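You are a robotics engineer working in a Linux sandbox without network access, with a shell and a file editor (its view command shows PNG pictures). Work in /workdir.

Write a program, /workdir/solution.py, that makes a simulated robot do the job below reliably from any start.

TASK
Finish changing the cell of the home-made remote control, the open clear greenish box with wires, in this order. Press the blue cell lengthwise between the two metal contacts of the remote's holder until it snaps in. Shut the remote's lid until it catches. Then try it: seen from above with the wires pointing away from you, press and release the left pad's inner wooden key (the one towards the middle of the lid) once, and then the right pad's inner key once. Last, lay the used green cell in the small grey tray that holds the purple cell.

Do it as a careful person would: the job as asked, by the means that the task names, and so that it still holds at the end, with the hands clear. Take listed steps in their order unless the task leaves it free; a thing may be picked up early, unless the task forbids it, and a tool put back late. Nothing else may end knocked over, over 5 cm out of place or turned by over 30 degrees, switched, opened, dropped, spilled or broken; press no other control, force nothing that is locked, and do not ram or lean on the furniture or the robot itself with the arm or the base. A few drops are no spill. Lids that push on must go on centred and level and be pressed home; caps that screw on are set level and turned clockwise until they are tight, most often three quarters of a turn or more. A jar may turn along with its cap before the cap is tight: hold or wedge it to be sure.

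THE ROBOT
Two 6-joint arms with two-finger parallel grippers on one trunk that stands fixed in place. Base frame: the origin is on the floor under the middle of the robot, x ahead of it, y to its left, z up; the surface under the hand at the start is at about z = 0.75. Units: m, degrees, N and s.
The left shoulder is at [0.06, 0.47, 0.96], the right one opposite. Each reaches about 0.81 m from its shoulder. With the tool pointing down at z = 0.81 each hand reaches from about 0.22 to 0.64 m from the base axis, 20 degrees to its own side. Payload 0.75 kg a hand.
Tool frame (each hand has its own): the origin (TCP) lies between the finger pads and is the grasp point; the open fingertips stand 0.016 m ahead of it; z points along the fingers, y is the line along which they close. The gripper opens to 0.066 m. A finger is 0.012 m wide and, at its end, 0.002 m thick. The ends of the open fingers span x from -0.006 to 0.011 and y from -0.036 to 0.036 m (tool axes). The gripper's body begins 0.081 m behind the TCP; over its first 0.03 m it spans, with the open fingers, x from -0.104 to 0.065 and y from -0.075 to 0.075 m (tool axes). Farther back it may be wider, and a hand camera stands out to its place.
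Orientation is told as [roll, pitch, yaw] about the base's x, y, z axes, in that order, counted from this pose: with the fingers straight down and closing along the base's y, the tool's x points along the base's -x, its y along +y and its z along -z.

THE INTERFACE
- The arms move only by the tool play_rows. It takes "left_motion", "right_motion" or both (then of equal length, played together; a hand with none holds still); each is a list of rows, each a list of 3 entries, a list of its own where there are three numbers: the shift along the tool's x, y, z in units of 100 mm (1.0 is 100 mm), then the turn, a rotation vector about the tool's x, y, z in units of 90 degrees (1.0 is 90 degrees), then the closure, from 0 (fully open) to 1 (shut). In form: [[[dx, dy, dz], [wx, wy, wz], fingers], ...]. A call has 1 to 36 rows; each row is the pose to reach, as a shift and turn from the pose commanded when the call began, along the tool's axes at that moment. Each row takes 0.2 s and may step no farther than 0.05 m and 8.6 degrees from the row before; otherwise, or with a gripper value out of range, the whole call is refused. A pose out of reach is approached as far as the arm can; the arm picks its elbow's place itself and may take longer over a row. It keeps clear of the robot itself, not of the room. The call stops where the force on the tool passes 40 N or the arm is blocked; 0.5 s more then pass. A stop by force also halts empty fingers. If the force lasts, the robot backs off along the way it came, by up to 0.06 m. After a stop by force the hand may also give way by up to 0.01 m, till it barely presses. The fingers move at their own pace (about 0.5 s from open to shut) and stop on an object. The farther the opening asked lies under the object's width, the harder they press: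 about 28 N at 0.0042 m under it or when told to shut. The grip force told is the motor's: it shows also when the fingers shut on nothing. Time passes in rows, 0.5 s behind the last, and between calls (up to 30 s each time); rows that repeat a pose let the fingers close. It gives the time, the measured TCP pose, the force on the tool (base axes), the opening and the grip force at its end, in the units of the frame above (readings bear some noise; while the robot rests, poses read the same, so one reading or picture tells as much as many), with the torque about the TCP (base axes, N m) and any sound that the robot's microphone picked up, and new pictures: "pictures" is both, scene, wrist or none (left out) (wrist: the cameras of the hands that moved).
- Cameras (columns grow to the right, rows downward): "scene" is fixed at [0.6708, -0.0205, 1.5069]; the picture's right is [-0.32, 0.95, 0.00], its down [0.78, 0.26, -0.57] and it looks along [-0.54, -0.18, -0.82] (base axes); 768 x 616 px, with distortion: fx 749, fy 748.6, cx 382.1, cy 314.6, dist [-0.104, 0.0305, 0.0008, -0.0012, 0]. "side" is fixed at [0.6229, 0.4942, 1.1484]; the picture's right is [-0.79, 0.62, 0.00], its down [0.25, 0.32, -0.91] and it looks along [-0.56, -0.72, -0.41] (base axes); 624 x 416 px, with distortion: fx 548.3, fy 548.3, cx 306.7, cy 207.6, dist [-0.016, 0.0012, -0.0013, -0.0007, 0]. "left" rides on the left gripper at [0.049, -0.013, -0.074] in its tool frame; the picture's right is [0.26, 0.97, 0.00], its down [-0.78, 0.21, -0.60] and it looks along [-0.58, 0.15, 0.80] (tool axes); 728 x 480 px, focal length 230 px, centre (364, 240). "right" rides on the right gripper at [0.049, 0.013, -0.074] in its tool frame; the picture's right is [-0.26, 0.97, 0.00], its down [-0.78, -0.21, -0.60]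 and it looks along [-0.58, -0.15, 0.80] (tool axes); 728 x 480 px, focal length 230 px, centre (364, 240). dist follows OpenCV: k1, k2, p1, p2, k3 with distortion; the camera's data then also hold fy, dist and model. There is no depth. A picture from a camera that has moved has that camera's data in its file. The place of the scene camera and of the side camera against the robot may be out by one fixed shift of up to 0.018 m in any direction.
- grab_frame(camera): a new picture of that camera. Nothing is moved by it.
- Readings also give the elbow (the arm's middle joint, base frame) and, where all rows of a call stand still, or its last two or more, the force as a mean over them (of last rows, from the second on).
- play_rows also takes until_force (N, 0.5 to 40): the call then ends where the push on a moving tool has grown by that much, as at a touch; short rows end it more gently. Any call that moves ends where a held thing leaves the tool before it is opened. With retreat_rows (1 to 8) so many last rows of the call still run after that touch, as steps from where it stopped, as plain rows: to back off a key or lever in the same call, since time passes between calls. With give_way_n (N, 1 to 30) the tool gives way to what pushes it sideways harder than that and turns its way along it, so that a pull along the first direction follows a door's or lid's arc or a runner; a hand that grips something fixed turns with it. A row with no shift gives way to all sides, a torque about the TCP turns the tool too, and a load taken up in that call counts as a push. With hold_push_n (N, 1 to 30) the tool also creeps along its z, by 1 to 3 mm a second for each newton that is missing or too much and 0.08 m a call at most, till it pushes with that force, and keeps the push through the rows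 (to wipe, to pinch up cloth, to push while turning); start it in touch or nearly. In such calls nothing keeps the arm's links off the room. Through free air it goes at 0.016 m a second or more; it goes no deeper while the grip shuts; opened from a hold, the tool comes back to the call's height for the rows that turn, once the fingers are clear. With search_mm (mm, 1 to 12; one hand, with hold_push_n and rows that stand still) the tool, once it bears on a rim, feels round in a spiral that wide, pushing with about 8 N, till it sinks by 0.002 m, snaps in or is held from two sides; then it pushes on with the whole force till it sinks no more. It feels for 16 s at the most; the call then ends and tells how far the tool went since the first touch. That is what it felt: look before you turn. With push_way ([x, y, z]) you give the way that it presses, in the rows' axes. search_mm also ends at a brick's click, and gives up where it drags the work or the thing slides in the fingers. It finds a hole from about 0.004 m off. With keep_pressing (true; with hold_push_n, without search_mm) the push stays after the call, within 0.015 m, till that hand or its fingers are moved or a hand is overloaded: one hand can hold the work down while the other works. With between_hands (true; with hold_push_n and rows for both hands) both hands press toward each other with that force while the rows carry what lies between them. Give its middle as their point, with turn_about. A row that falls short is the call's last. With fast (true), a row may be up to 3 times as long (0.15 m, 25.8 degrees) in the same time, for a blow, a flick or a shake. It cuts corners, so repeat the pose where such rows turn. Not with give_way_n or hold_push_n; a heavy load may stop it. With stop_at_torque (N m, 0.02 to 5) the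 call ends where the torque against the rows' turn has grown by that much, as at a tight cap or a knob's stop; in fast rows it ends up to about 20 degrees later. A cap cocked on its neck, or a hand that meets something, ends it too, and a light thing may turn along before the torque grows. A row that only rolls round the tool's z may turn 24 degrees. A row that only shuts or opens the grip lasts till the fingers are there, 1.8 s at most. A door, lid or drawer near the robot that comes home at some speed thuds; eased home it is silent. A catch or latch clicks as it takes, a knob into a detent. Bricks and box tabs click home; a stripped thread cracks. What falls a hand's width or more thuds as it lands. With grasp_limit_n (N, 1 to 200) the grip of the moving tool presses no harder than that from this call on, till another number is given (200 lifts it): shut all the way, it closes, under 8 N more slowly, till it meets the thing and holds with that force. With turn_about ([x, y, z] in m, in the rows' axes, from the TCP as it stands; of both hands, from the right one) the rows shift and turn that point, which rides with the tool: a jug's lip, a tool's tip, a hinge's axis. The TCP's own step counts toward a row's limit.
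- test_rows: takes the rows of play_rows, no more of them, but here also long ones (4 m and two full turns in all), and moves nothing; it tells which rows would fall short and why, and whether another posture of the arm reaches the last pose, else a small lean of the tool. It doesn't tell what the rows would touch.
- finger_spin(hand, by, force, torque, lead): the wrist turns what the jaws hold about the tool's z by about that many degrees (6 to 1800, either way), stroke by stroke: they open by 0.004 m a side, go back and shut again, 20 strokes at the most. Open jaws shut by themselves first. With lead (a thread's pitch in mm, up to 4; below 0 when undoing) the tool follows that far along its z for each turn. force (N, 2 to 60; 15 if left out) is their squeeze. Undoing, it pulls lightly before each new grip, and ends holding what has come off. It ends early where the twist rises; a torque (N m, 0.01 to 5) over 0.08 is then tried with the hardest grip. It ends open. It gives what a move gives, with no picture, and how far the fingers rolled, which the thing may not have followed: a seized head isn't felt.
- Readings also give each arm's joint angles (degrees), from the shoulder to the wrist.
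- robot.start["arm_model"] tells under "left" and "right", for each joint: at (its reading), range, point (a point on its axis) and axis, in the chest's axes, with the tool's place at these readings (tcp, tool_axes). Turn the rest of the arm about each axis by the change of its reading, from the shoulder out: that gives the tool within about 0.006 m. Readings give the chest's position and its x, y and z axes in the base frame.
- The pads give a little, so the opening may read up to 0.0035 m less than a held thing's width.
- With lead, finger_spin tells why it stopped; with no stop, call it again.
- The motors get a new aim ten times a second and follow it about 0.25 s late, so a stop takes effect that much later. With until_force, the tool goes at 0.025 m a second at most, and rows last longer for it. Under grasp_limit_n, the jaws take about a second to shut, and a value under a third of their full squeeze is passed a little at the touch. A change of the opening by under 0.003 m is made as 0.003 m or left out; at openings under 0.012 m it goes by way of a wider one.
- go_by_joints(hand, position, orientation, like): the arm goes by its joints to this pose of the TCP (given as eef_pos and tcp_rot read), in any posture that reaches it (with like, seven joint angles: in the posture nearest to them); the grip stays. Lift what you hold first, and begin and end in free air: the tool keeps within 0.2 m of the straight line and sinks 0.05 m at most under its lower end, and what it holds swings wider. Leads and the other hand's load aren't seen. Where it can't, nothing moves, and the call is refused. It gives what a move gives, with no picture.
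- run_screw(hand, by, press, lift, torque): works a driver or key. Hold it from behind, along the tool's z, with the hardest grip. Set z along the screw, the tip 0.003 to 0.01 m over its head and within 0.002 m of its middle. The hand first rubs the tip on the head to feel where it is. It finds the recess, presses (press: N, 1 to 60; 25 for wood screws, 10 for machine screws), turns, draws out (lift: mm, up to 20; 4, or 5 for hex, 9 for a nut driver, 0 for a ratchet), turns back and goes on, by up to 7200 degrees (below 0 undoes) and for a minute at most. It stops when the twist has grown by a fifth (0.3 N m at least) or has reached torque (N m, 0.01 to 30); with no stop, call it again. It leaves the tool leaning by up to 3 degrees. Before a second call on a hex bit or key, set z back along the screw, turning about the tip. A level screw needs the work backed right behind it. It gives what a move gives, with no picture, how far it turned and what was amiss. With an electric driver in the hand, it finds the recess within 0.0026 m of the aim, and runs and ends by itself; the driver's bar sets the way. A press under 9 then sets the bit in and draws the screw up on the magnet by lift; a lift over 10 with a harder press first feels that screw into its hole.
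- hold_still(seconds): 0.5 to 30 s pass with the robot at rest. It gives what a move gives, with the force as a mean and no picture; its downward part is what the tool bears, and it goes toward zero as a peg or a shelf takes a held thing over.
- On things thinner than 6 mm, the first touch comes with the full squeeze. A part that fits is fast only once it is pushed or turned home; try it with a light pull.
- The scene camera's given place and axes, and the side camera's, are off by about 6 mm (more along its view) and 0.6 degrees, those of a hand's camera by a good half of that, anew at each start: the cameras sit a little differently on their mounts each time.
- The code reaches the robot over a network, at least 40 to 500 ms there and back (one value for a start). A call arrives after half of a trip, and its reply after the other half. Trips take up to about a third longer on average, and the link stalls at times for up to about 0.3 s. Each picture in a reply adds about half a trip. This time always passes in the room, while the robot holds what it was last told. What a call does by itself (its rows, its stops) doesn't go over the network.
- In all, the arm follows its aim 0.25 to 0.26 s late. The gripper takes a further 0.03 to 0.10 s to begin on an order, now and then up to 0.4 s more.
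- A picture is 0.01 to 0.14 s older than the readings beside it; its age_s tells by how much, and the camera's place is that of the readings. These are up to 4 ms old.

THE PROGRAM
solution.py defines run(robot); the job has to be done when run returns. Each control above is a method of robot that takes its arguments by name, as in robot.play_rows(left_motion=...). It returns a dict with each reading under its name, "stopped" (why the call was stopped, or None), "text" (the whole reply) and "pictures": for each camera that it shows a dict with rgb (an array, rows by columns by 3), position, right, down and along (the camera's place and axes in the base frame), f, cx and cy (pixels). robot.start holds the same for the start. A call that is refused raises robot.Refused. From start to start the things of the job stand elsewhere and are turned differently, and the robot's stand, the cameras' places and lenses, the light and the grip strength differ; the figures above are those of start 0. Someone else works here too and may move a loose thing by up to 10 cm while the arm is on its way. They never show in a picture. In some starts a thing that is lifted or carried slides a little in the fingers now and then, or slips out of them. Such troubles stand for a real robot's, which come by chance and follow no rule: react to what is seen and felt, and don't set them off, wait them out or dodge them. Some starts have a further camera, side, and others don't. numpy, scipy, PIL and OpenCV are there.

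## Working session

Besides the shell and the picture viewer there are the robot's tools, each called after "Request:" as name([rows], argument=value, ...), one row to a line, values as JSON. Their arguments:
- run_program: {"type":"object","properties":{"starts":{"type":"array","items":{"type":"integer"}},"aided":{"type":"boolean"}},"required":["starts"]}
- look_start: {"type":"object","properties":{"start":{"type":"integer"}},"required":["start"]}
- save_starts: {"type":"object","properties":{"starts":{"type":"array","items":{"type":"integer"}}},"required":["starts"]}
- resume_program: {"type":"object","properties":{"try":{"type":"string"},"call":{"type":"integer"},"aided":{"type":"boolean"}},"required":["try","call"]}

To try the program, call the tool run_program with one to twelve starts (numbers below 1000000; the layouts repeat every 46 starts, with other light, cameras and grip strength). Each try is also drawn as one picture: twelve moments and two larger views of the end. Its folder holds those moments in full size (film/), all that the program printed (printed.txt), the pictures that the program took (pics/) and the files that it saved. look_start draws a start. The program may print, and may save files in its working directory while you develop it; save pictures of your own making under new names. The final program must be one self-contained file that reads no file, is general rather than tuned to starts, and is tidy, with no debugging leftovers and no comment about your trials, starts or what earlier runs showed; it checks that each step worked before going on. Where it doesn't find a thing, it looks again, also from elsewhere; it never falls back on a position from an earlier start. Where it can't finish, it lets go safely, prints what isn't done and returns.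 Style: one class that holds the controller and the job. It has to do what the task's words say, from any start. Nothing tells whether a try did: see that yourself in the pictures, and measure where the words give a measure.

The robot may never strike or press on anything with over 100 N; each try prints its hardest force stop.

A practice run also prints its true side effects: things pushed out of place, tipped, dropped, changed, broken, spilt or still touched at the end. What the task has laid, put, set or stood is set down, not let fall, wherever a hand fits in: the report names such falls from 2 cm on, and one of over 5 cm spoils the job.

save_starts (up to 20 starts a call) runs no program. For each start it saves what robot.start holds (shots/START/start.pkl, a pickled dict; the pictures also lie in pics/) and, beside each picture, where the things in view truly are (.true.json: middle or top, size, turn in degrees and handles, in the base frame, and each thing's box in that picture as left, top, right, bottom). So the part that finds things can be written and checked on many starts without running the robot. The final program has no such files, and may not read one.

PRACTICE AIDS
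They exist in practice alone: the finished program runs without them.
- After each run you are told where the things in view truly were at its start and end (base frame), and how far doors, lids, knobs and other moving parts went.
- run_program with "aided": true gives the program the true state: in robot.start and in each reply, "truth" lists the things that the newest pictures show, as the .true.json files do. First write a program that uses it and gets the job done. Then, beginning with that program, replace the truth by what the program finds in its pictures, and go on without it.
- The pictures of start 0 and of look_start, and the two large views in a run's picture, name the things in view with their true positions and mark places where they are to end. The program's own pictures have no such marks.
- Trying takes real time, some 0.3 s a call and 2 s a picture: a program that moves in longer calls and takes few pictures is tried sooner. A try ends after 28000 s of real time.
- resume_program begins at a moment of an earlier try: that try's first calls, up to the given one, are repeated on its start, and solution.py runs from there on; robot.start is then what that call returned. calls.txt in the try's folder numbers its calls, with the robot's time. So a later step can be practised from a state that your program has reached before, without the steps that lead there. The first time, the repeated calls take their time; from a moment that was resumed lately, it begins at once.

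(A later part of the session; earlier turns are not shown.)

Request:
run_program(starts=[669,645,673,650,659,665,651,647], aided=true)

```text
start 669: the program ran to its end; ended at 347 s after 251 calls; force stops 0; side effects: none; picture: runs/089_start669/film.png
truly, at the start (base frame, m): remote control middle [0.565, 0.044, 0.76], turned -57.0 degrees; remote control lid middle [0.513, 0.012, 0.792], turned to 120.2 degrees (shut 0.0, open 125.0); left pad inner key middle [0.497, 0.022, 0.795], slid to -0.0 (shut 0.0, open 0.002); right pad inner key middle [0.519, -0.012, 0.797], slid to -0.0 (shut 0.0, open 0.002); lithium cell middle [0.296, 0.055, 0.757], turned 142.0 degrees; cell tray top [0.39, 0.1, 0.753], turned -90.0 degrees; lithium cell middle [0.35, -0.17, 0.757], turned -90.0 degrees; lithium cell middle [0.414, 0.1, 0.761], turned -89.0 degrees; cell tray middle [0.39, 0.1, 0.757], turned -90.0 degrees; left pad forward key middle [0.484, 0.03, 0.808], slid to -0.0 (shut 0.0, open 0.002); left pad outer key middle [0.482, 0.045, 0.797], slid to -0.0 (shut 0.0, open 0.002); right pad forward key middle [0.52, -0.027, 0.809], slid to -0.0 (shut 0.0, open 0.002); left pad reverse key middle [0.495, 0.038, 0.785], slid to -0.0 (shut 0.0, open 0.002); right pad outer key middle [0.532, -0.033, 0.796], slid to -0.0 (shut 0.0, open 0.002); right pad reverse key middle [0.531, -0.018, 0.785], slid to -0.0 (shut 0.0, open 0.002); craft stick middle [0.49, 0.185, 0.751], turned -87.0 degrees
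truly, at the end (base frame, m): remote control middle [0.541, 0.08, 0.76], turned -67.0 degrees; remote control lid middle [0.539, 0.081, 0.77], turned to -0.0 degrees (shut 0.0, open 125.0); left pad inner key middle [0.539, 0.099, 0.775], slid to -0.0 (shut 0.0, open 0.002); right pad inner key middle [0.556, 0.063, 0.775], slid to -0.0 (shut 0.0, open 0.002); lithium cell middle [0.391, 0.101, 0.761], turned 90.0 degrees; cell tray top [0.39, 0.1, 0.753], turned -90.0 degrees; spare motor middle [0.435, -0.41, 0.758], turned -30.0 degrees; craft stick offcut middle [0.425, 0.5, 0.751], turned -18.0 degrees; spare motor middle [0.44, -0.51, 0.758], turned -110.0 degrees; craft stick offcut middle [0.425, 0.302, 0.751], turned 10.0 degrees; solder coil middle [0.49, -0.44, 0.754], turned -90.0 degrees; cardboard plate middle [0.5, 0.39, 0.751], turned -86.0 degrees; craft stick middle [0.49, 0.266, 0.751], turned -82.0 degrees; cardboard plate middle [0.5, 0.57, 0.751], turned -97.0 degrees; craft stick middle [0.504, 0.239, 0.751], turned -87.0 degrees; brass tip cleaner middle [0.575, -0.415, 0.761], turned -90.0 degrees
truly, parts that move: remote control lid turns from 0 (shut) to 125 (open) degrees: 120.2 at the start, -0 to 123.4 on the way, -0 at the end; left pad inner key slides from 0 (shut) to 2 (open) mm: -0 at the start, -0 to 1.5 on the way, -0 at the end; right pad inner key slides from 0 (shut) to 2 (open) mm: -0 at the start, -0 to 1.5 on the way, -0 at the end; left pad forward key slides from 0 (shut) to 2 (open) mm: -0 at the start, -0 to -0 on the way, -0 at the end; left pad outer key slides from 0 (shut) to 2 (open) mm: -0 at the start, -0 to -0 on the way, -0 at the end; right pad forward key slides from 0 (shut) to 2 (open) mm: -0 at the start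, -0 to -0 on the way, -0 at the end; left pad reverse key slides from 0 (shut) to 2 (open) mm: -0 at the start, -0 to -0 on the way, -0 at the end; right pad outer key slides from 0 (shut) to 2 (open) mm: -0 at the start, -0 to -0 on the way, -0 at the end
The job is done.

start 645: the program ran to its end; ended at 353 s after 217 calls; force stops 0; side effects: none; picture: runs/089_start645/film.png
truly, at the start (base frame, m): remote control middle [0.603, 0.1, 0.76], turned -55.0 degrees; remote control lid middle [0.552, 0.066, 0.792], turned to 120.2 degrees (shut 0.0, open 125.0); left pad inner key middle [0.536, 0.076, 0.795], slid to -0.0 (shut 0.0, open 0.002); right pad inner key middle [0.559, 0.042, 0.797], slid to -0.0 (shut 0.0, open 0.002); lithium cell middle [0.371, 0.071, 0.757], turned 175.0 degrees; cell tray top [0.44, 0.15, 0.753], turned -90.0 degrees; cell tray middle [0.44, 0.15, 0.757], turned -90.0 degrees; lithium cell middle [0.464, 0.15, 0.761], turned -89.0 degrees; left pad outer key middle [0.52, 0.099, 0.797], slid to -0.0 (shut 0.0, open 0.002); left pad forward key middle [0.522, 0.083, 0.808], slid to -0.0 (shut 0.0, open 0.002); lithium cell middle [0.4, -0.12, 0.757], turned -90.0 degrees; left pad reverse key middle [0.533, 0.091, 0.785], slid to -0.0 (shut 0.0, open 0.002); craft stick middle [0.54, 0.235, 0.751], turned -87.0 degrees; craft stick offcut middle [0.475, 0.352, 0.751], turned 10.0 degrees; craft stick middle [0.547, 0.262, 0.751], turned -80.0 degrees; craft stick middle [0.554, 0.289, 0.751], turned -87.0 degrees
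truly, at the end (base frame, m): remote control middle [0.578, 0.129, 0.76], turned -62.0 degrees; remote control lid middle [0.576, 0.129, 0.77], turned to -0.0 degrees (shut 0.0, open 125.0); left pad inner key middle [0.574, 0.147, 0.775], slid to -0.0 (shut 0.0, open 0.002); right pad inner key middle [0.594, 0.112, 0.775], slid to -0.0 (shut 0.0, open 0.002); lithium cell middle [0.441, 0.145, 0.761], turned 89.0 degrees; cell tray top [0.44, 0.15, 0.753], turned -90.0 degrees; craft stick offcut middle [0.475, 0.352, 0.751], turned 10.0 degrees; spare motor middle [0.49, -0.46, 0.758], turned -110.0 degrees; spare motor middle [0.485, -0.36, 0.758], turned -30.0 degrees; craft stick offcut middle [0.475, 0.55, 0.751], turned -18.0 degrees; solder coil middle [0.54, -0.39, 0.754], turned -90.0 degrees; cardboard plate middle [0.55, 0.44, 0.751], turned -86.0 degrees; craft stick middle [0.54, 0.316, 0.751], turned -82.0 degrees; craft stick middle [0.554, 0.289, 0.751], turned -87.0 degrees; pliers middle [0.504, -0.632, 0.756], turned -78.0 degrees; craft stick middle [0.547, 0.262, 0.751], turned -80.0 degrees
truly, parts that move: remote control lid turns from 0 (shut) to 125 (open) degrees: 120.2 at the start, -0 to 123.7 on the way, -0 at the end; left pad inner key slides from 0 (shut) to 2 (open) mm: -0 at the start, -0 to 1.5 on the way, -0 at the end; right pad inner key slides from 0 (shut) to 2 (open) mm: -0 at the start, -0 to 1.5 on the way, -0 at the end; left pad outer key slides from 0 (shut) to 2 (open) mm: -0 at the start, -0 to -0 on the way, -0 at the end; left pad forward key slides from 0 (shut) to 2 (open) mm: -0 at the start, -0 to -0 on the way, -0 at the end; left pad reverse key slides from 0 (shut) to 2 (open) mm: -0 at the start, -0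 to -0 on the way, -0 at the end; right pad forward key slides from 0 (shut) to 2 (open) mm: -0 at the start, -0 to -0 on the way, -0 at the end; right pad outer key slides from 0 (shut) to 2 (open) mm: -0 at the start, -0 to -0 on the way, -0 at the end
The job is done.

start 673: the program ran to its end; ended at 365 s after 218 calls; force stops 0; side effects: none; picture: runs/089_start673/film.png
truly, at the start (base frame, m): remote control middle [0.57, 0.032, 0.76], turned -38.0 degrees; remote control lid middle [0.532, -0.016, 0.792], turned to 120.2 degrees (shut 0.0, open 125.0); left pad inner key middle [0.513, -0.011, 0.795], slid to -0.0 (shut 0.0, open 0.002); right pad inner key middle [0.545, -0.037, 0.797], slid to -0.0 (shut 0.0, open 0.002); lithium cell middle [0.303, 0.083, 0.757], turned 120.0 degrees; cell tray top [0.39, 0.1, 0.753], turned -90.0 degrees; lithium cell middle [0.35, -0.17, 0.757], turned -90.0 degrees; cell tray middle [0.39, 0.1, 0.757], turned -90.0 degrees; lithium cell middle [0.414, 0.1, 0.761], turned -89.0 degrees; left pad outer key middle [0.491, 0.005, 0.797], slid to -0.0 (shut 0.0, open 0.002); left pad forward key middle [0.498, -0.009, 0.808], slid to -0.0 (shut 0.0, open 0.002); craft stick middle [0.49, 0.185, 0.751], turned -87.0 degrees; craft stick middle [0.497, 0.212, 0.751], turned -80.0 degrees; left pad reverse key middle [0.506, 0.002, 0.785], slid to -0.0 (shut 0.0, open 0.002); craft stick offcut middle [0.425, 0.302, 0.751], turned 10.0 degrees; right pad forward key middle [0.551, -0.05, 0.809], slid to -0.0 (shut 0.0, open 0.002)
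truly, at the end (base frame, m): remote control middle [0.545, 0.072, 0.76], turned -50.0 degrees; remote control lid middle [0.544, 0.071, 0.77], turned to -0.0 degrees (shut 0.0, open 125.0); left pad inner key middle [0.537, 0.089, 0.775], slid to -0.0 (shut 0.0, open 0.002); right pad inner key middle [0.565, 0.059, 0.775], slid to -0.0 (shut 0.0, open 0.002); lithium cell middle [0.389, 0.1, 0.761], turned 90.0 degrees; cell tray top [0.39, 0.1, 0.753], turned -90.0 degrees; spare motor middle [0.435, -0.41, 0.758], turned -30.0 degrees; craft stick offcut middle [0.425, 0.5, 0.751], turned -18.0 degrees; spare motor middle [0.44, -0.51, 0.758], turned -110.0 degrees; craft stick offcut middle [0.425, 0.302, 0.751], turned 10.0 degrees; solder coil middle [0.49, -0.44, 0.754], turned -90.0 degrees; cardboard plate middle [0.5, 0.39, 0.751], turned -86.0 degrees; craft stick middle [0.49, 0.266, 0.751], turned -82.0 degrees; cardboard plate middle [0.5, 0.57, 0.751], turned -97.0 degrees; brass tip cleaner middle [0.575, -0.415, 0.761], turned -90.0 degrees; craft stick middle [0.504, 0.239, 0.751], turned -87.0 degrees
truly, parts that move: remote control lid turns from 0 (shut) to 125 (open) degrees: 120.2 at the start, -0 to 125 on the way, -0 at the end; left pad inner key slides from 0 (shut) to 2 (open) mm: -0 at the start, -0 to 1.5 on the way, -0 at the end; right pad inner key slides from 0 (shut) to 2 (open) mm: -0 at the start, -0 to 1.5 on the way, -0 at the end; left pad outer key slides from 0 (shut) to 2 (open) mm: -0 at the start, -0 to -0 on the way, -0 at the end; left pad forward key slides from 0 (shut) to 2 (open) mm: -0 at the start, -0 to -0 on the way, -0 at the end; left pad reverse key slides from 0 (shut) to 2 (open) mm: -0 at the start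, -0 to -0 on the way, -0 at the end; right pad forward key slides from 0 (shut) to 2 (open) mm: -0 at the start, -0 to -0 on the way, -0 at the end; right pad outer key slides from 0 (shut) to 2 (open) mm: -0 at the start, -0 to -0 on the way, -0 at the end
The job is done.

start 650: the program ran to its end; ended at 358 s after 218 calls; force stops 0; side effects: none; picture: runs/089_start650/film.png
truly, at the start (base frame, m): remote control middle [0.567, 0.044, 0.76], turned -4.0 degrees; remote control lid middle [0.562, -0.017, 0.792], turned to 120.2 degrees (shut 0.0, open 125.0); left pad inner key middle [0.544, -0.024, 0.795], slid to -0.0 (shut 0.0, open 0.002); right pad inner key middle [0.584, -0.027, 0.797], slid to -0.0 (shut 0.0, open 0.002); lithium cell middle [0.299, 0.008, 0.757], turned -3.0 degrees; cell tray top [0.39, 0.1, 0.753], turned -90.0 degrees; lithium cell middle [0.414, 0.1, 0.761], turned -89.0 degrees; cell tray middle [0.39, 0.1, 0.757], turned -90.0 degrees; craft stick middle [0.49, 0.185, 0.751], turned -87.0 degrees; craft stick middle [0.497, 0.212, 0.751], turned -80.0 degrees; lithium cell middle [0.35, -0.17, 0.757], turned -90.0 degrees; craft stick middle [0.504, 0.239, 0.751], turned -87.0 degrees; craft stick middle [0.49, 0.266, 0.751], turned -82.0 degrees; craft stick offcut middle [0.425, 0.302, 0.751], turned 10.0 degrees; left pad outer key middle [0.516, -0.022, 0.797], slid to -0.0 (shut 0.0, open 0.002); left pad forward key middle [0.53, -0.03, 0.808], slid to -0.0 (shut 0.0, open 0.002)
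truly, at the end (base frame, m): remote control middle [0.543, 0.076, 0.76], turned -16.0 degrees; remote control lid middle [0.542, 0.075, 0.77], turned to -0.0 degrees (shut 0.0, open 125.0); left pad inner key middle [0.527, 0.086, 0.775], slid to -0.0 (shut 0.0, open 0.002); right pad inner key middle [0.566, 0.077, 0.775], slid to -0.0 (shut 0.0, open 0.002); lithium cell middle [0.391, 0.097, 0.761], turned -89.0 degrees; cell tray top [0.39, 0.1, 0.753], turned -90.0 degrees; spare motor middle [0.435, -0.41, 0.758], turned -30.0 degrees; craft stick offcut middle [0.425, 0.5, 0.751], turned -18.0 degrees; spare motor middle [0.44, -0.51, 0.758], turned -110.0 degrees; craft stick offcut middle [0.425, 0.302, 0.751], turned 10.0 degrees; solder coil middle [0.49, -0.44, 0.754], turned -90.0 degrees; cardboard plate middle [0.5, 0.39, 0.751], turned -86.0 degrees; craft stick middle [0.49, 0.266, 0.751], turned -82.0 degrees; cardboard plate middle [0.5, 0.57, 0.751], turned -97.0 degrees; brass tip cleaner middle [0.575, -0.415, 0.761], turned -90.0 degrees; craft stick middle [0.504, 0.239, 0.751], turned -87.0 degrees
truly, parts that move: remote control lid turns from 0 (shut) to 125 (open) degrees: 120.2 at the start, -0 to 123.1 on the way, -0 at the end; left pad inner key slides from 0 (shut) to 2 (open) mm: -0 at the start, -0 to 1.5 on the way, -0 at the end; right pad inner key slides from 0 (shut) to 2 (open) mm: -0 at the start, -0 to 1.5 on the way, -0 at the end; left pad outer key slides from 0 (shut) to 2 (open) mm: -0 at the start, -0 to -0 on the way, -0 at the end; left pad forward key slides from 0 (shut) to 2 (open) mm: -0 at the start, -0 to -0 on the way, -0 at the end; left pad reverse key slides from 0 (shut) to 2 (open) mm: -0 at the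 start, -0 to -0 on the way, -0 at the end; right pad forward key slides from 0 (shut) to 2 (open) mm: -0 at the start, -0 to -0 on the way, -0 at the end; right pad reverse key slides from 0 (shut) to 2 (open) mm: -0 at the start, -0 to -0 on the way, -0 at the end
The job is done.

start 659: the program ran to its end; ended at 255 s after 168 calls; force stops 0; side effects: none; picture: runs/089_start659/film.png
truly, at the start (base frame, m): remote control middle [0.501, 0.025, 0.76], turned 6.0 degrees; remote control lid middle [0.506, -0.036, 0.792], turned to 120.2 degrees (shut 0.0, open 125.0); left pad inner key middle [0.49, -0.045, 0.795], slid to -0.0 (shut 0.0, open 0.002); right pad inner key middle [0.53, -0.042, 0.797], slid to -0.0 (shut 0.0, open 0.002); lithium cell middle [0.349, 0.096, 0.757], turned 30.0 degrees; cell tray top [0.44, 0.15, 0.753], turned -90.0 degrees; left pad forward key middle [0.477, -0.054, 0.808], slid to -0.0 (shut 0.0, open 0.002); left pad outer key middle [0.462, -0.049, 0.797], slid to -0.0 (shut 0.0, open 0.002); cell tray middle [0.44, 0.15, 0.757], turned -90.0 degrees; lithium cell middle [0.4, -0.12, 0.757], turned -90.0 degrees; lithium cell middle [0.464, 0.15, 0.761], turned -89.0 degrees; left pad reverse key middle [0.475, -0.041, 0.785], slid to -0.0 (shut 0.0, open 0.002); far small motor middle [0.503, 0.118, 0.758], turned -176.0 degrees; far small motor flag middle [0.503, 0.113, 0.758], turned to -0.0 degrees (shut 0.0, open 360.0); right pad forward key middle [0.543, -0.047, 0.809], slid to -0.0 (shut 0.0, open 0.002); far gear motor middle [0.521, 0.129, 0.755], turned 176.0 degrees
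truly, at the end (base frame, m): remote control middle [0.495, 0.025, 0.76], turned 5.0 degrees; remote control lid middle [0.495, 0.023, 0.77], turned to -0.0 degrees (shut 0.0, open 125.0); left pad inner key middle [0.476, 0.028, 0.775], slid to -0.0 (shut 0.0, open 0.002); right pad inner key middle [0.517, 0.034, 0.775], slid to -0.0 (shut 0.0, open 0.002); lithium cell middle [0.438, 0.148, 0.761], turned -91.0 degrees; cell tray top [0.44, 0.15, 0.753], turned -90.0 degrees; craft stick offcut middle [0.475, 0.352, 0.751], turned 10.0 degrees; spare motor middle [0.49, -0.46, 0.758], turned -110.0 degrees; spare motor middle [0.485, -0.36, 0.758], turned -30.0 degrees; craft stick offcut middle [0.475, 0.55, 0.751], turned -18.0 degrees; solder coil middle [0.54, -0.39, 0.754], turned -90.0 degrees; cardboard plate middle [0.55, 0.44, 0.751], turned -86.0 degrees; craft stick middle [0.54, 0.316, 0.751], turned -82.0 degrees; pliers middle [0.504, -0.632, 0.756], turned -78.0 degrees; craft stick middle [0.554, 0.289, 0.751], turned -87.0 degrees; craft stick middle [0.547, 0.262, 0.751], turned -80.0 degrees
truly, parts that move: remote control lid turns from 0 (shut) to 125 (open) degrees: 120.2 at the start, -0 to 121.8 on the way, -0 at the end; left pad inner key slides from 0 (shut) to 2 (open) mm: -0 at the start, -0 to 1.5 on the way, -0 at the end; right pad inner key slides from 0 (shut) to 2 (open) mm: -0 at the start, -0 to 1.5 on the way, -0 at the end; left pad forward key slides from 0 (shut) to 2 (open) mm: -0 at the start, -0 to -0 on the way, -0 at the end; left pad outer key slides from 0 (shut) to 2 (open) mm: -0 at the start, -0 to -0 on the way, -0 at the end; left pad reverse key slides from 0 (shut) to 2 (open) mm: -0 at the start, -0 to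 -0 on the way, -0 at the end; far small motor flag turns from 0 (shut) to 360 (open) degrees: -0 at the start, -0 to 44426.7 on the way, 44426.7 at the end; right pad forward key slides from 0 (shut) to 2 (open) mm: -0 at the start, -0 to -0 on the way, -0 at the end
The job is done.

start 665: the program ran to its end; ended at 306 s after 191 calls; force stops 0; side effects: none; picture: runs/089_start665/film.png
truly, at the start (base frame, m): remote control middle [0.509, 0.022, 0.76], turned 173.0 degrees; remote control lid middle [0.517, 0.083, 0.792], turned to 120.2 degrees (shut 0.0, open 125.0); left pad inner key middle [0.536, 0.088, 0.795], slid to -0.0 (shut 0.0, open 0.002); right pad inner key middle [0.496, 0.094, 0.797], slid to -0.0 (shut 0.0, open 0.002); lithium cell middle [0.334, 0.005, 0.757], turned 83.0 degrees; cell tray top [0.39, 0.1, 0.753], turned -90.0 degrees; blue and red wire middle [0.44, -0.113, 0.753]; green and black wire middle [0.441, -0.114, 0.753]; blue and red wire middle [0.461, -0.084, 0.753]; green and black wire middle [0.462, -0.082, 0.754]; lithium cell middle [0.35, -0.17, 0.757], turned -90.0 degrees; far gear motor middle [0.465, -0.074, 0.755], turned -17.0 degrees; far small motor middle [0.485, -0.068, 0.758], turned -9.0 degrees; far gear motor flag middle [0.471, -0.053, 0.755], turned to -0.0 degrees (shut 0.0, open 360.0); far small motor flag middle [0.486, -0.063, 0.758], turned to -0.0 degrees (shut 0.0, open 360.0); near gear motor middle [0.413, -0.013, 0.755], turned 13.0 degrees
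truly, at the end (base frame, m): remote control middle [0.498, 0.024, 0.76], turned 174.0 degrees; remote control lid middle [0.499, 0.025, 0.77], turned to -0.0 degrees (shut 0.0, open 125.0); left pad inner key middle [0.515, 0.017, 0.775], slid to -0.0 (shut 0.0, open 0.002); right pad inner key middle [0.475, 0.02, 0.775], slid to -0.0 (shut 0.0, open 0.002); lithium cell middle [0.39, 0.101, 0.761], turned 90.0 degrees; cell tray top [0.39, 0.1, 0.753], turned -90.0 degrees; spare motor middle [0.435, -0.41, 0.758], turned -30.0 degrees; craft stick offcut middle [0.425, 0.5, 0.751], turned -18.0 degrees; spare motor middle [0.44, -0.51, 0.758], turned -110.0 degrees; craft stick offcut middle [0.425, 0.302, 0.751], turned 10.0 degrees; solder coil middle [0.49, -0.44, 0.754], turned -90.0 degrees; cardboard plate middle [0.5, 0.39, 0.751], turned -86.0 degrees; craft stick middle [0.49, 0.266, 0.751], turned -82.0 degrees; cardboard plate middle [0.5, 0.57, 0.751], turned -97.0 degrees; craft stick middle [0.504, 0.239, 0.751], turned -87.0 degrees; brass tip cleaner middle [0.575, -0.415, 0.761], turned -90.0 degrees
truly, parts that move: remote control lid turns from 0 (shut) to 125 (open) degrees: 120.2 at the start, -0 to 122.7 on the way, -0 at the end; left pad inner key slides from 0 (shut) to 2 (open) mm: -0 at the start, -0 to 1.5 on the way, -0 at the end; right pad inner key slides from 0 (shut) to 2 (open) mm: -0 at the start, -0 to 1.5 on the way, -0 at the end; far gear motor flag turns from 0 (shut) to 360 (open) degrees: -0 at the start, -0 to -0 on the way, -0 at the end; far small motor flag turns from 0 (shut) to 360 (open) degrees: -0 at the start, -0 to -0 on the way, -0 at the end; test button slides from 0 (shut) to 2 (open) mm: -0 at the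 start, -0 to -0 on the way, -0 at the end; right pad forward key slides from 0 (shut) to 2 (open) mm: -0 at the start, -0 to -0 on the way, -0 at the end; left pad forward key slides from 0 (shut) to 2 (open) mm: -0 at the start, -0 to -0 on the way, -0 at the end
The job is done.

start 651: the program ran to its end; ended at 486 s after 245 calls; force stops 0; side effects: none; picture: runs/089_start651/film.png
truly, at the start (base frame, m): remote control middle [0.512, 0.024, 0.76], turned 102.0 degrees; remote control lid middle [0.572, 0.037, 0.792], turned to 120.2 degrees (shut 0.0, open 125.0); left pad inner key middle [0.583, 0.021, 0.795], slid to -0.0 (shut 0.0, open 0.002); right pad inner key middle [0.575, 0.061, 0.797], slid to -0.0 (shut 0.0, open 0.002); lithium cell middle [0.324, 0.022, 0.757], turned 74.0 degrees; cell tray top [0.39, 0.05, 0.753], turned -90.0 degrees; lithium cell middle [0.35, -0.22, 0.757], turned -90.0 degrees; craft stick offcut middle [0.425, 0.252, 0.751], turned 10.0 degrees; blue and red wire middle [0.399, 0.057, 0.768]; green and black wire middle [0.401, 0.057, 0.769]; near gear motor middle [0.447, 0.103, 0.755], turned -57.0 degrees; near gear motor flag middle [0.466, 0.115, 0.755], turned to 0.0 degrees (shut 0.0, open 360.0); craft stick middle [0.49, 0.216, 0.751], turned -82.0 degrees; near small motor middle [0.455, 0.084, 0.758], turned -76.0 degrees; near small motor flag middle [0.46, 0.085, 0.758], turned to -0.0 degrees (shut 0.0, open 360.0); craft stick middle [0.497, 0.162, 0.751], turned -80.0 degrees
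truly, at the end (base frame, m): remote control middle [0.469, 0.0, 0.76], turned 116.0 degrees; remote control lid middle [0.471, 0.0, 0.77], turned to -0.0 degrees (shut 0.0, open 125.0); left pad inner key middle [0.473, -0.019, 0.775], slid to -0.0 (shut 0.0, open 0.002); right pad inner key middle [0.453, 0.017, 0.775], slid to -0.0 (shut 0.0, open 0.002); lithium cell middle [0.383, 0.046, 0.761], turned -91.0 degrees; cell tray top [0.382, 0.048, 0.753], turned -93.0 degrees; spare motor middle [0.435, -0.46, 0.758], turned -30.0 degrees; craft stick offcut middle [0.425, 0.45, 0.751], turned -18.0 degrees; spare motor middle [0.44, -0.56, 0.758], turned -110.0 degrees; solder coil middle [0.49, -0.49, 0.754], turned -90.0 degrees; craft stick offcut middle [0.425, 0.252, 0.751], turned 10.0 degrees; cardboard plate middle [0.5, 0.34, 0.751], turned -86.0 degrees; cardboard plate middle [0.5, 0.52, 0.751], turned -97.0 degrees; brass tip cleaner middle [0.575, -0.465, 0.761], turned -90.0 degrees; craft stick offcut middle [0.575, 0.435, 0.751], turned -75.0 degrees; craft stick middle [0.49, 0.216, 0.751], turned -82.0 degrees
truly, parts that move: remote control lid turns from 0 (shut) to 125 (open) degrees: 120.2 at the start, -0 to 123.2 on the way, -0 at the end; left pad inner key slides from 0 (shut) to 2 (open) mm: -0 at the start, -0 to 1.5 on the way, -0 at the end; right pad inner key slides from 0 (shut) to 2 (open) mm: -0 at the start, -0 to 1.5 on the way, -0 at the end; near gear motor flag turns from 0 (shut) to 360 (open) degrees: 0 at the start, 0 to 0 on the way, 0 at the end; near small motor flag turns from 0 (shut) to 360 (open) degrees: -0 at the start, -0 to 53261.8 on the way, 53261.8 at the end; far gear motor flag turns from 0 (shut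) to 360 (open) degrees: -0 at the start, -0 to -0 on the way, -0 at the end; far small motor flag turns from 0 (shut) to 360 (open) degrees: 0 at the start, 0 to 0 on the way, 0 at the end; test button slides from 0 (shut) to 2 (open) mm: -0 at the start, -0 to -0 on the way, -0 at the end
The job is done.

start 647: the program ran to its end; ended at 218 s after 159 calls; force stops 0; side effects: none; picture: runs/089_start647/film.png
truly, at the start (base frame, m): remote control middle [0.568, 0.149, 0.762], turned 6.0 degrees; remote control lid middle [0.574, 0.085, 0.789], turned to 122.0 degrees (shut 0.0, open 125.0); left pad inner key middle [0.557, 0.076, 0.792], slid to -0.0 (shut 0.0, open 0.002); right pad inner key middle [0.597, 0.079, 0.793], slid to -0.0 (shut 0.0, open 0.002); lithium cell middle [0.308, 0.162, 0.757], turned -49.0 degrees; cell tray top [0.39, 0.2, 0.753], turned -90.0 degrees; lithium cell middle [0.35, -0.07, 0.757], turned -90.0 degrees; craft stick offcut middle [0.425, 0.402, 0.751], turned 10.0 degrees; craft stick middle [0.49, 0.366, 0.751], turned -82.0 degrees; craft stick middle [0.504, 0.339, 0.751], turned -87.0 degrees; craft stick middle [0.497, 0.312, 0.751], turned -80.0 degrees; craft stick middle [0.49, 0.285, 0.751], turned -87.0 degrees; craft stick offcut middle [0.565, 0.395, 0.751], turned -50.0 degrees; cardboard plate middle [0.5, 0.49, 0.751], turned -86.0 degrees; left pad outer key middle [0.529, 0.072, 0.793], slid to -0.0 (shut 0.0, open 0.002); left pad forward key middle [0.544, 0.066, 0.803], slid to -0.0 (shut 0.0, open 0.002)
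truly, at the end (base frame, m): remote control middle [0.562, 0.161, 0.761], turned -4.0 degrees; remote control lid middle [0.561, 0.159, 0.772], turned to -0.0 degrees (shut 0.0, open 125.0); left pad inner key middle [0.544, 0.167, 0.777], slid to -0.0 (shut 0.0, open 0.002); right pad inner key middle [0.584, 0.166, 0.778], slid to -0.0 (shut 0.0, open 0.002); lithium cell middle [0.391, 0.2, 0.761], turned 91.0 degrees; cell tray top [0.39, 0.2, 0.753], turned -90.0 degrees; craft stick offcut middle [0.425, 0.402, 0.751], turned 10.0 degrees; spare motor middle [0.44, -0.41, 0.758], turned -110.0 degrees; spare motor middle [0.435, -0.31, 0.758], turned -30.0 degrees; craft stick middle [0.49, 0.366, 0.751], turned -82.0 degrees; solder coil middle [0.49, -0.34, 0.754], turned -90.0 degrees; cardboard plate middle [0.5, 0.49, 0.751], turned -86.0 degrees; pliers middle [0.455, -0.582, 0.756], turned -78.0 degrees; craft stick middle [0.504, 0.339, 0.751], turned -87.0 degrees; craft stick offcut middle [0.425, 0.6, 0.751], turned -18.0 degrees; craft stick middle [0.497, 0.312, 0.751], turned -80.0 degrees
truly, parts that move: remote control lid turns from 0 (shut) to 125 (open) degrees: 122 at the start, -0 to 124.7 on the way, -0 at the end; left pad inner key slides from 0 (shut) to 2 (open) mm: -0 at the start, -0 to 1.5 on the way, -0 at the end; right pad inner key slides from 0 (shut) to 2 (open) mm: -0 at the start, -0 to 1.5 on the way, -0 at the end; left pad outer key slides from 0 (shut) to 2 (open) mm: -0 at the start, -0 to -0 on the way, -0 at the end; left pad forward key slides from 0 (shut) to 2 (open) mm: -0 at the start, -0 to -0 on the way, -0 at the end; left pad reverse key slides from 0 (shut) to 2 (open) mm: -0 at the start, -0 to -0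 on the way, -0 at the end; right pad forward key slides from 0 (shut) to 2 (open) mm: -0 at the start, -0 to -0 on the way, -0 at the end; right pad reverse key slides from 0 (shut) to 2 (open) mm: -0 at the start, -0 to -0 on the way, -0 at the end
The job is done.
```

```bash
cd /workdir; cat > hs.sh <<'E'
for d in runs/$1_*; do echo "== $d"; grep -E "drag_remote|plan |HELD|SETBACK|measured|push|pull_lead|!!.*force|TAP" $d/log.txt | sed -E 's/^ +//; s/total [0-9.]+ here [0-9.]+ //; s/ t=[0-9/]+//' | tr '\n' '|' | sed -E 's/HELD//g; s/ lean / L/g; s/plan (left|right) side -?1.0 off 0 pitch 0 roll 0/P/g; s/measured/M/g; s/TAP \[2, 0\][^|]*/T/g' | cut -c1-${2:-1200}; echo; done
E
bash hs.sh 089
```

```text
== runs/089_start645
drag_remote|P|plan left side -1.0 off 1 pitch 16 roll 0|-3.5 2.2,1.6,20.8 11d tip15 T3.3,21|-3.5 -0.9,1.2,20.1 10d tip14 T0.5,21|-3.5 -2.3,1.5,21.0 9d tip15 T-0.9,21|-3.5 -2.3,1.6,20.8 7d tip15 T-1.9,21|-2.5 -1.3,1.4,16.8 1d tip12 T-0.5,17|M 0.94 [ -0.4 -23.   13.3] [57.3  2.  -0.8]|push 12 'snap' 0.0 L11|push 10 'click' 0 L18|T|T|P|

== runs/089_start647
plan left side -1.0 off 1 pitch 12 roll 0|-3.5 0.3,-1.1,20.1 10d tip12 T0.6,22|-3.5 -2.2,-0.9,19.5 9d tip11 T-1.0,21|-3.5 -1.7,0.2,18.7 7d tip11 T-0.8,20|-2.5 -1.3,1.4,18.6 1d tip12 T-0.6,20|M 0.89 [ -0.3 -22.8  13.9] [57.2  3.1 -1.1]|push 12 'snap' 0.0 L12|push 10 'click' 0 L11|T|T|P|

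== runs/089_start650
drag_remote|P|plan left side -1.0 off 1 pitch 16 roll -15|-3.5 1.4,-0.2,21.2 12d tip16 T2.0,22|-3.5 -2.5,-0.1,21.0 10d tip15 T-1.9,22|-3.5 -2.5,-0.1,22.3 9d tip17 T-2.3,23|-2.5 -1.1,1.1,16.1 1d tip11 T-0.3,17|M 0.92 [  0.4 -22.3  13.6] [57.1  2.1 -3.7]|push 12 '' 0.0 L15|M 0.79 [  0.7 -22.4   9.9] [57.2  1.1  2.8]|push 17 'snap' -0.0 L21|push 10 'click' 0 L12|T|T|P|

== runs/089_start651
P|plan left side -1.0 off -1 pitch -16 roll 0|+3.5 -0.8,-0.1,18.2 -12d tip11 T0.5,18|+3.5 0.5,-0.1,17.8 -11d tip11 T1.1,18|+2.5 -0.3,2.4,17.2 -1d tip11 T0.3,17|M 0.7 [ -0.5 -21.8  13.9] [57.3 -0.4  1.2]|push 12 'snap' -0.0 L15|!! 183.8 stopped in row 4 (left hand): the held thing left the tool; the commanded pose is now the M one {'stopped in row 4 (left hand)': 'the held thing left the tool; the commanded pose is now the M one'}|push 10 'click' 0 L11|T|T|pull_lead tray|pull_lead tray|pull_lead tray|P|

== runs/089_start659
plan right side 1.0 off 1 pitch 20 roll 5|-3.5 1.2,-0.3,20.7 11d tip14 T1.8,21|-3.5 -1.1,-0.5,22.3 9d tip15 T-1.3,23|-3.5 -2.1,-1.1,21.0 8d tip14 T-1.4,21|-2.5 -0.7,-2.4,17.7 0d tip12 T-0.1,18|M 0.77 [ -0.4 -22.6  13.4] [57.3 -0.1  1.1]|push 12 'snap' -0.0 L19|push 10 'click' 0 L28|T|T|P|

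== runs/089_start665
P|plan left side 1.0 off -1 pitch -12 roll 15|+3.5 -1.5,0.7,20.4 -12d tip15 T-1.4,22|+3.5 1.6,0.8,20.8 -11d tip16 T1.6,22|+3.5 1.6,1.1,21.1 -10d tip16 T2.6,23|+2.5 0.3,0.8,15.5 -1d tip11 T0.2,17|M 0.52 [  0.1 -22.3  13.6] [57.2 -1.3  2.5]|push 12 '' -0.0 L12|M 0.76 [ -0.5 -22.5   9.2] [57.3 -1.  -1.2]|push 17 'snap' 0.0 L13|push 10 'click' 0 L19|T|T|P|

== runs/089_start669
drag_remote|P|plan left side -1.0 off 1 pitch 16 roll 0|-3.5 5.2,-0.5,24.1 12d tip20 T6.5,25|-3.5 4.8,-1.4,23.5 11d tip19 T6.1,24|-3.5 4.5,1.6,25.3 11d tip21 T5.6,26|-3.5 1.8,1.9,22.6 9d tip18 T3.3,23|-3.5 0.2,1.9,26.2 8d tip22 T1.1,26|-3.5 -1.5,1.1,22.5 6d tip18 T-0.7,23|-3.5 -2.5,1.4,25.8 6d tip21 T-1.6,26|-2.5 -2.1,1.4,20.6 1d tip16 T-1.1,21|-2.5 -1.7,1.4,19.6 1d tip15 T-1.6,20|M 1.0 [ -0.3 -22.2  13.2] [ 55.9  -0.7 -12.6]|push 12 '' 18.0 L12|M 0.69 [ -0.3 -22.5  12.7] [ 55.9  -0.7 -12.5]|push 17 'snap' 23.0 L9|push 10 'click' 0 L22|T|T|P|

== runs/089_start673
drag_remote|P|plan left side -1.0 off 1 pitch 16 roll -5|-3.5 3.5,-0.1,23.1 12d tip18 T4.3,24|-3.5 1.2,0.6,23.0 11d tip18 T2.2,24|-3.5 -2.6,-0.0,22.2 9d tip17 T-1.4,23|-3.5 -3.5,0.5,23.1 7d tip18 T-2.4,24|-3.5 4.1,-0.1,20.8 12d tip16 T4.0,22|-3.5 0.5,0.5,19.7 10d tip15 T0.4,20|-3.5 -2.3,0.7,20.0 9d tip15 T-1.3,21|-3.5 -2.2,0.5,20.5 8d tip16 T-1.6,21|-2.5 -1.2,-0.4,15.7 0d tip11 T0.6,16|M 0.95 [ -0.4 -22.5  13.7] [57.3  2.1  0.5]|push 12 'snap' -0.0 L17|push 10 'click' 0 L18|T|T|P|
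```

```bash
cd /workdir; cat build.sh; wc -l src/*; awk 'length>130{print FILENAME": "FNR": "length}' src/*.py
```

```text
#!/bin/bash
cd /workdir; cat src/*.py > lib.py; if [ -n "$1" ]; then cat lib.py "$@" > solution.py; else cp lib.py solution.py; fi; python -m py_compile solution.py
   56 src/10_geometry.py
   90 src/20_pictures.py
   60 src/25_fingers.py
  123 src/30_cells.py
  185 src/35_align.py
   51 src/37_models.py
   92 src/38_models.py
  140 src/40_arm.py
  145 src/50_plan.py
  835 src/60_job.py
 1777 total
```

```bash
cd /workdir; diff -r old/src_085 src | head -300
```

```text
diff -r old/src_085/30_cells.py src/30_cells.py
3c3
< CELL_LENGTH, CELL_RADIUS = 0.0476, 0.00655
---
> CELL_LENGTH, CELL_RADIUS = 0.0478, 0.00675
5c5
< TINTS = {'blue': (-1, 0, 1), 'green': (-0.5, 1, -0.5)}
---
> TINTS = {'blue': [(-1, 0, 1), (0, -2, 2)], 'green': [(-0.5, 1, -0.5)]}
8a9,13
> def colouring(view, colour):
>     """The least of a colour's weighted sums of red, green and blue, for each pixel."""
>     return np.min([view.rgb @ weights for weights in np.float32(TINTS[colour])], axis=0)
> 
> 
10,11c15,16
<     """How strongly each pixel shows a cell's colour."""
<     return view.rgb @ np.array(TINTS[colour], np.float32) / (view.rgb.sum(2) + 120)
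---
>     """How strongly each pixel shows a cell's colour, whatever its brightness."""
>     return colouring(view, colour) / (view.rgb.sum(2) + 120)
36c41,44
<     """Pixels and inward normals of the outline of a cell at place (camera frame)."""
---
>     """Pixels and inward normals of the outline of a cell at place (camera frame).
> 
>     Of an end that faces the camera only the flanks count, since its bare metal would pass for the edge in between.
>     """
45,46c53,54
<         arc = np.linspace(-0.7, 0.7, 9)
<         runs.append((np.full(9, end), np.pi + arc * (np.pi - limb) if faces_us else arc * limb))
---
>         arc = np.pi - np.linspace(0.6, 0.85, 5) * (np.pi - limb) if faces_us else np.linspace(0.08, 0.7, 5) * limb
>         runs += [(np.full(5, end), side * arc) for side in (1, -1)]
68c76
<         return cv2.morphologyEx(blur(view.rgb @ np.float32(TINTS[colour]), 0.7), cv2.MORPH_CLOSE, np.ones((size, size)))
---
>         return cv2.morphologyEx(blur(colouring(view, colour), 0.7), cv2.MORPH_CLOSE, np.ones((size, size)))
71c79
<     values, share, visible = fit_edges(outline, pictures, np.array([*spread, HALO]), 3.5, reaches)
---
>     values, share, visible = fit_edges(outline, pictures, np.array([*spread, HALO / 2]), 3.5, reaches)
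diff -r old/src_085/60_job.py src/60_job.py
596,601c596,611
<     def uncover_cell(self):
<         """Looks at the blue cell, and draws the remote forward while its lid is in the way; gives the arm that looked."""
<         for left in range(2, -1, -1):
<             arm, cell = self.inspect('blue'), self.places['blue']
<             under = self.pick_gap('blue') == PICK_GAP and norm((cell[:3, 3] - self.lid_middle())[:2]) < 0.07
<             if not (left and under and self.awkwardness([cell], PICK_GAP).min() > 3):
---
>     def place_remote(self):
>         """Looks at the blue cell; gives the arm that looked.
> 
>         The remote is drawn forward while its lid hangs over the cell, and nearer while its holder needs a steep lean.
>         """
>         for left in range(3, -1, -1):
>             arm, cell, remote = self.inspect('blue'), self.places['blue'], self.places['remote']
>             if not left or self.pick_gap('blue') < PICK_GAP:
>                 return arm
>             worker, berth = self.handiest('remote', [SEAT])[0], BERTHS['remote']
>             far = stretch(worker, remote @ tip_at(SEAT, (1, 0, 0))) > 1
>             if norm((cell[:3, 3] - self.lid_middle())[:2]) < 0.07 and self.awkwardness([cell], PICK_GAP).min() > 3:
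>                 self.drag_remote(mm(0, 30, 0))
>             elif far and self.awkwardness([remote @ berth.places[0]], berth.gap).min() > 1.7:
>                 self.drag_remote(0.04 * unit((carry(inv(remote), worker.shoulder) - SEAT) * (1, 1, 0)))
>             else:
603d612
<             arm, side = self.handiest('remote', [SEAT])
605,606c614,619
<             def goal(lift, ahead=0.0):
<                 return leaned(arm, self.places['remote'] @ tip_at(SEAT + (0, ahead, lift - 0.003), side))
---
>     def drag_remote(self, shift):
>         """Draws the remote over the table by a shift of its own frame, with the shut fingers in its empty holder."""
>         (arm, side), way = self.handiest('remote', [SEAT]), unit(shift)
> 
>         def goal(lift, ahead=0):
>             return leaned(arm, self.places['remote'] @ tip_at(SEAT + ahead + (0.008 * way[0], 0, lift - 0.003), side))
608,611c621,625
<             self.approach(arm, 'remote', goal, (0.06, 0.03, 0.012, 0), mm(5, 3, 2), 0)
<             self.move(arm, goal(0, 0.035), goal(0, 0.03), pace=0.004)
<             self.rise(arm, HOVER)
<             self.inspect('remote')
---
>         self.approach(arm, 'remote', goal, (0.06, 0.03, 0.012, 0), mm(5, 3, 2), 0)
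>         self.move(arm, goal(0, shift + 0.005 * way), goal(0, shift), pace=0.004)
>         self.places['remote'] = self.places['remote'] @ rigid(shift)
>         self.rise(arm, HOVER)
>         self.inspect('remote')
618c632
<             self.find_plus_end(self.uncover_cell())
---
>             self.find_plus_end(self.place_remote())
644c658,659
<         return fit_cell(views, 'blue', cell, (0.003, 0.003, 0.006, 0.2, 0.05))[0]
---
>         fits = [fit_cell(views, 'blue', cell @ rigid((slide, 0, 0)), (0.003, 0.003, 0.006, 0.2, 0.05)) for slide in mm(0, -7, 7)]
>         return max(fits, key=lambda fit: round(fit[1], 1))[0]
```

```bash
cd /workdir; ./build.sh; cp solution.py old/clean_090.py; cp -r src old/src_090; grep -n -i -E "truth|debug|open\(|pickle|imwrite|savez|start [0-9]|trial" solution.py; wc solution.py
```

```text
132:        def misses(trial):
133:            return ((np.concatenate([line[0] for line in outline(trial)]) - edges) * normals).sum(1)
 1777 11979 94147 solution.py
```

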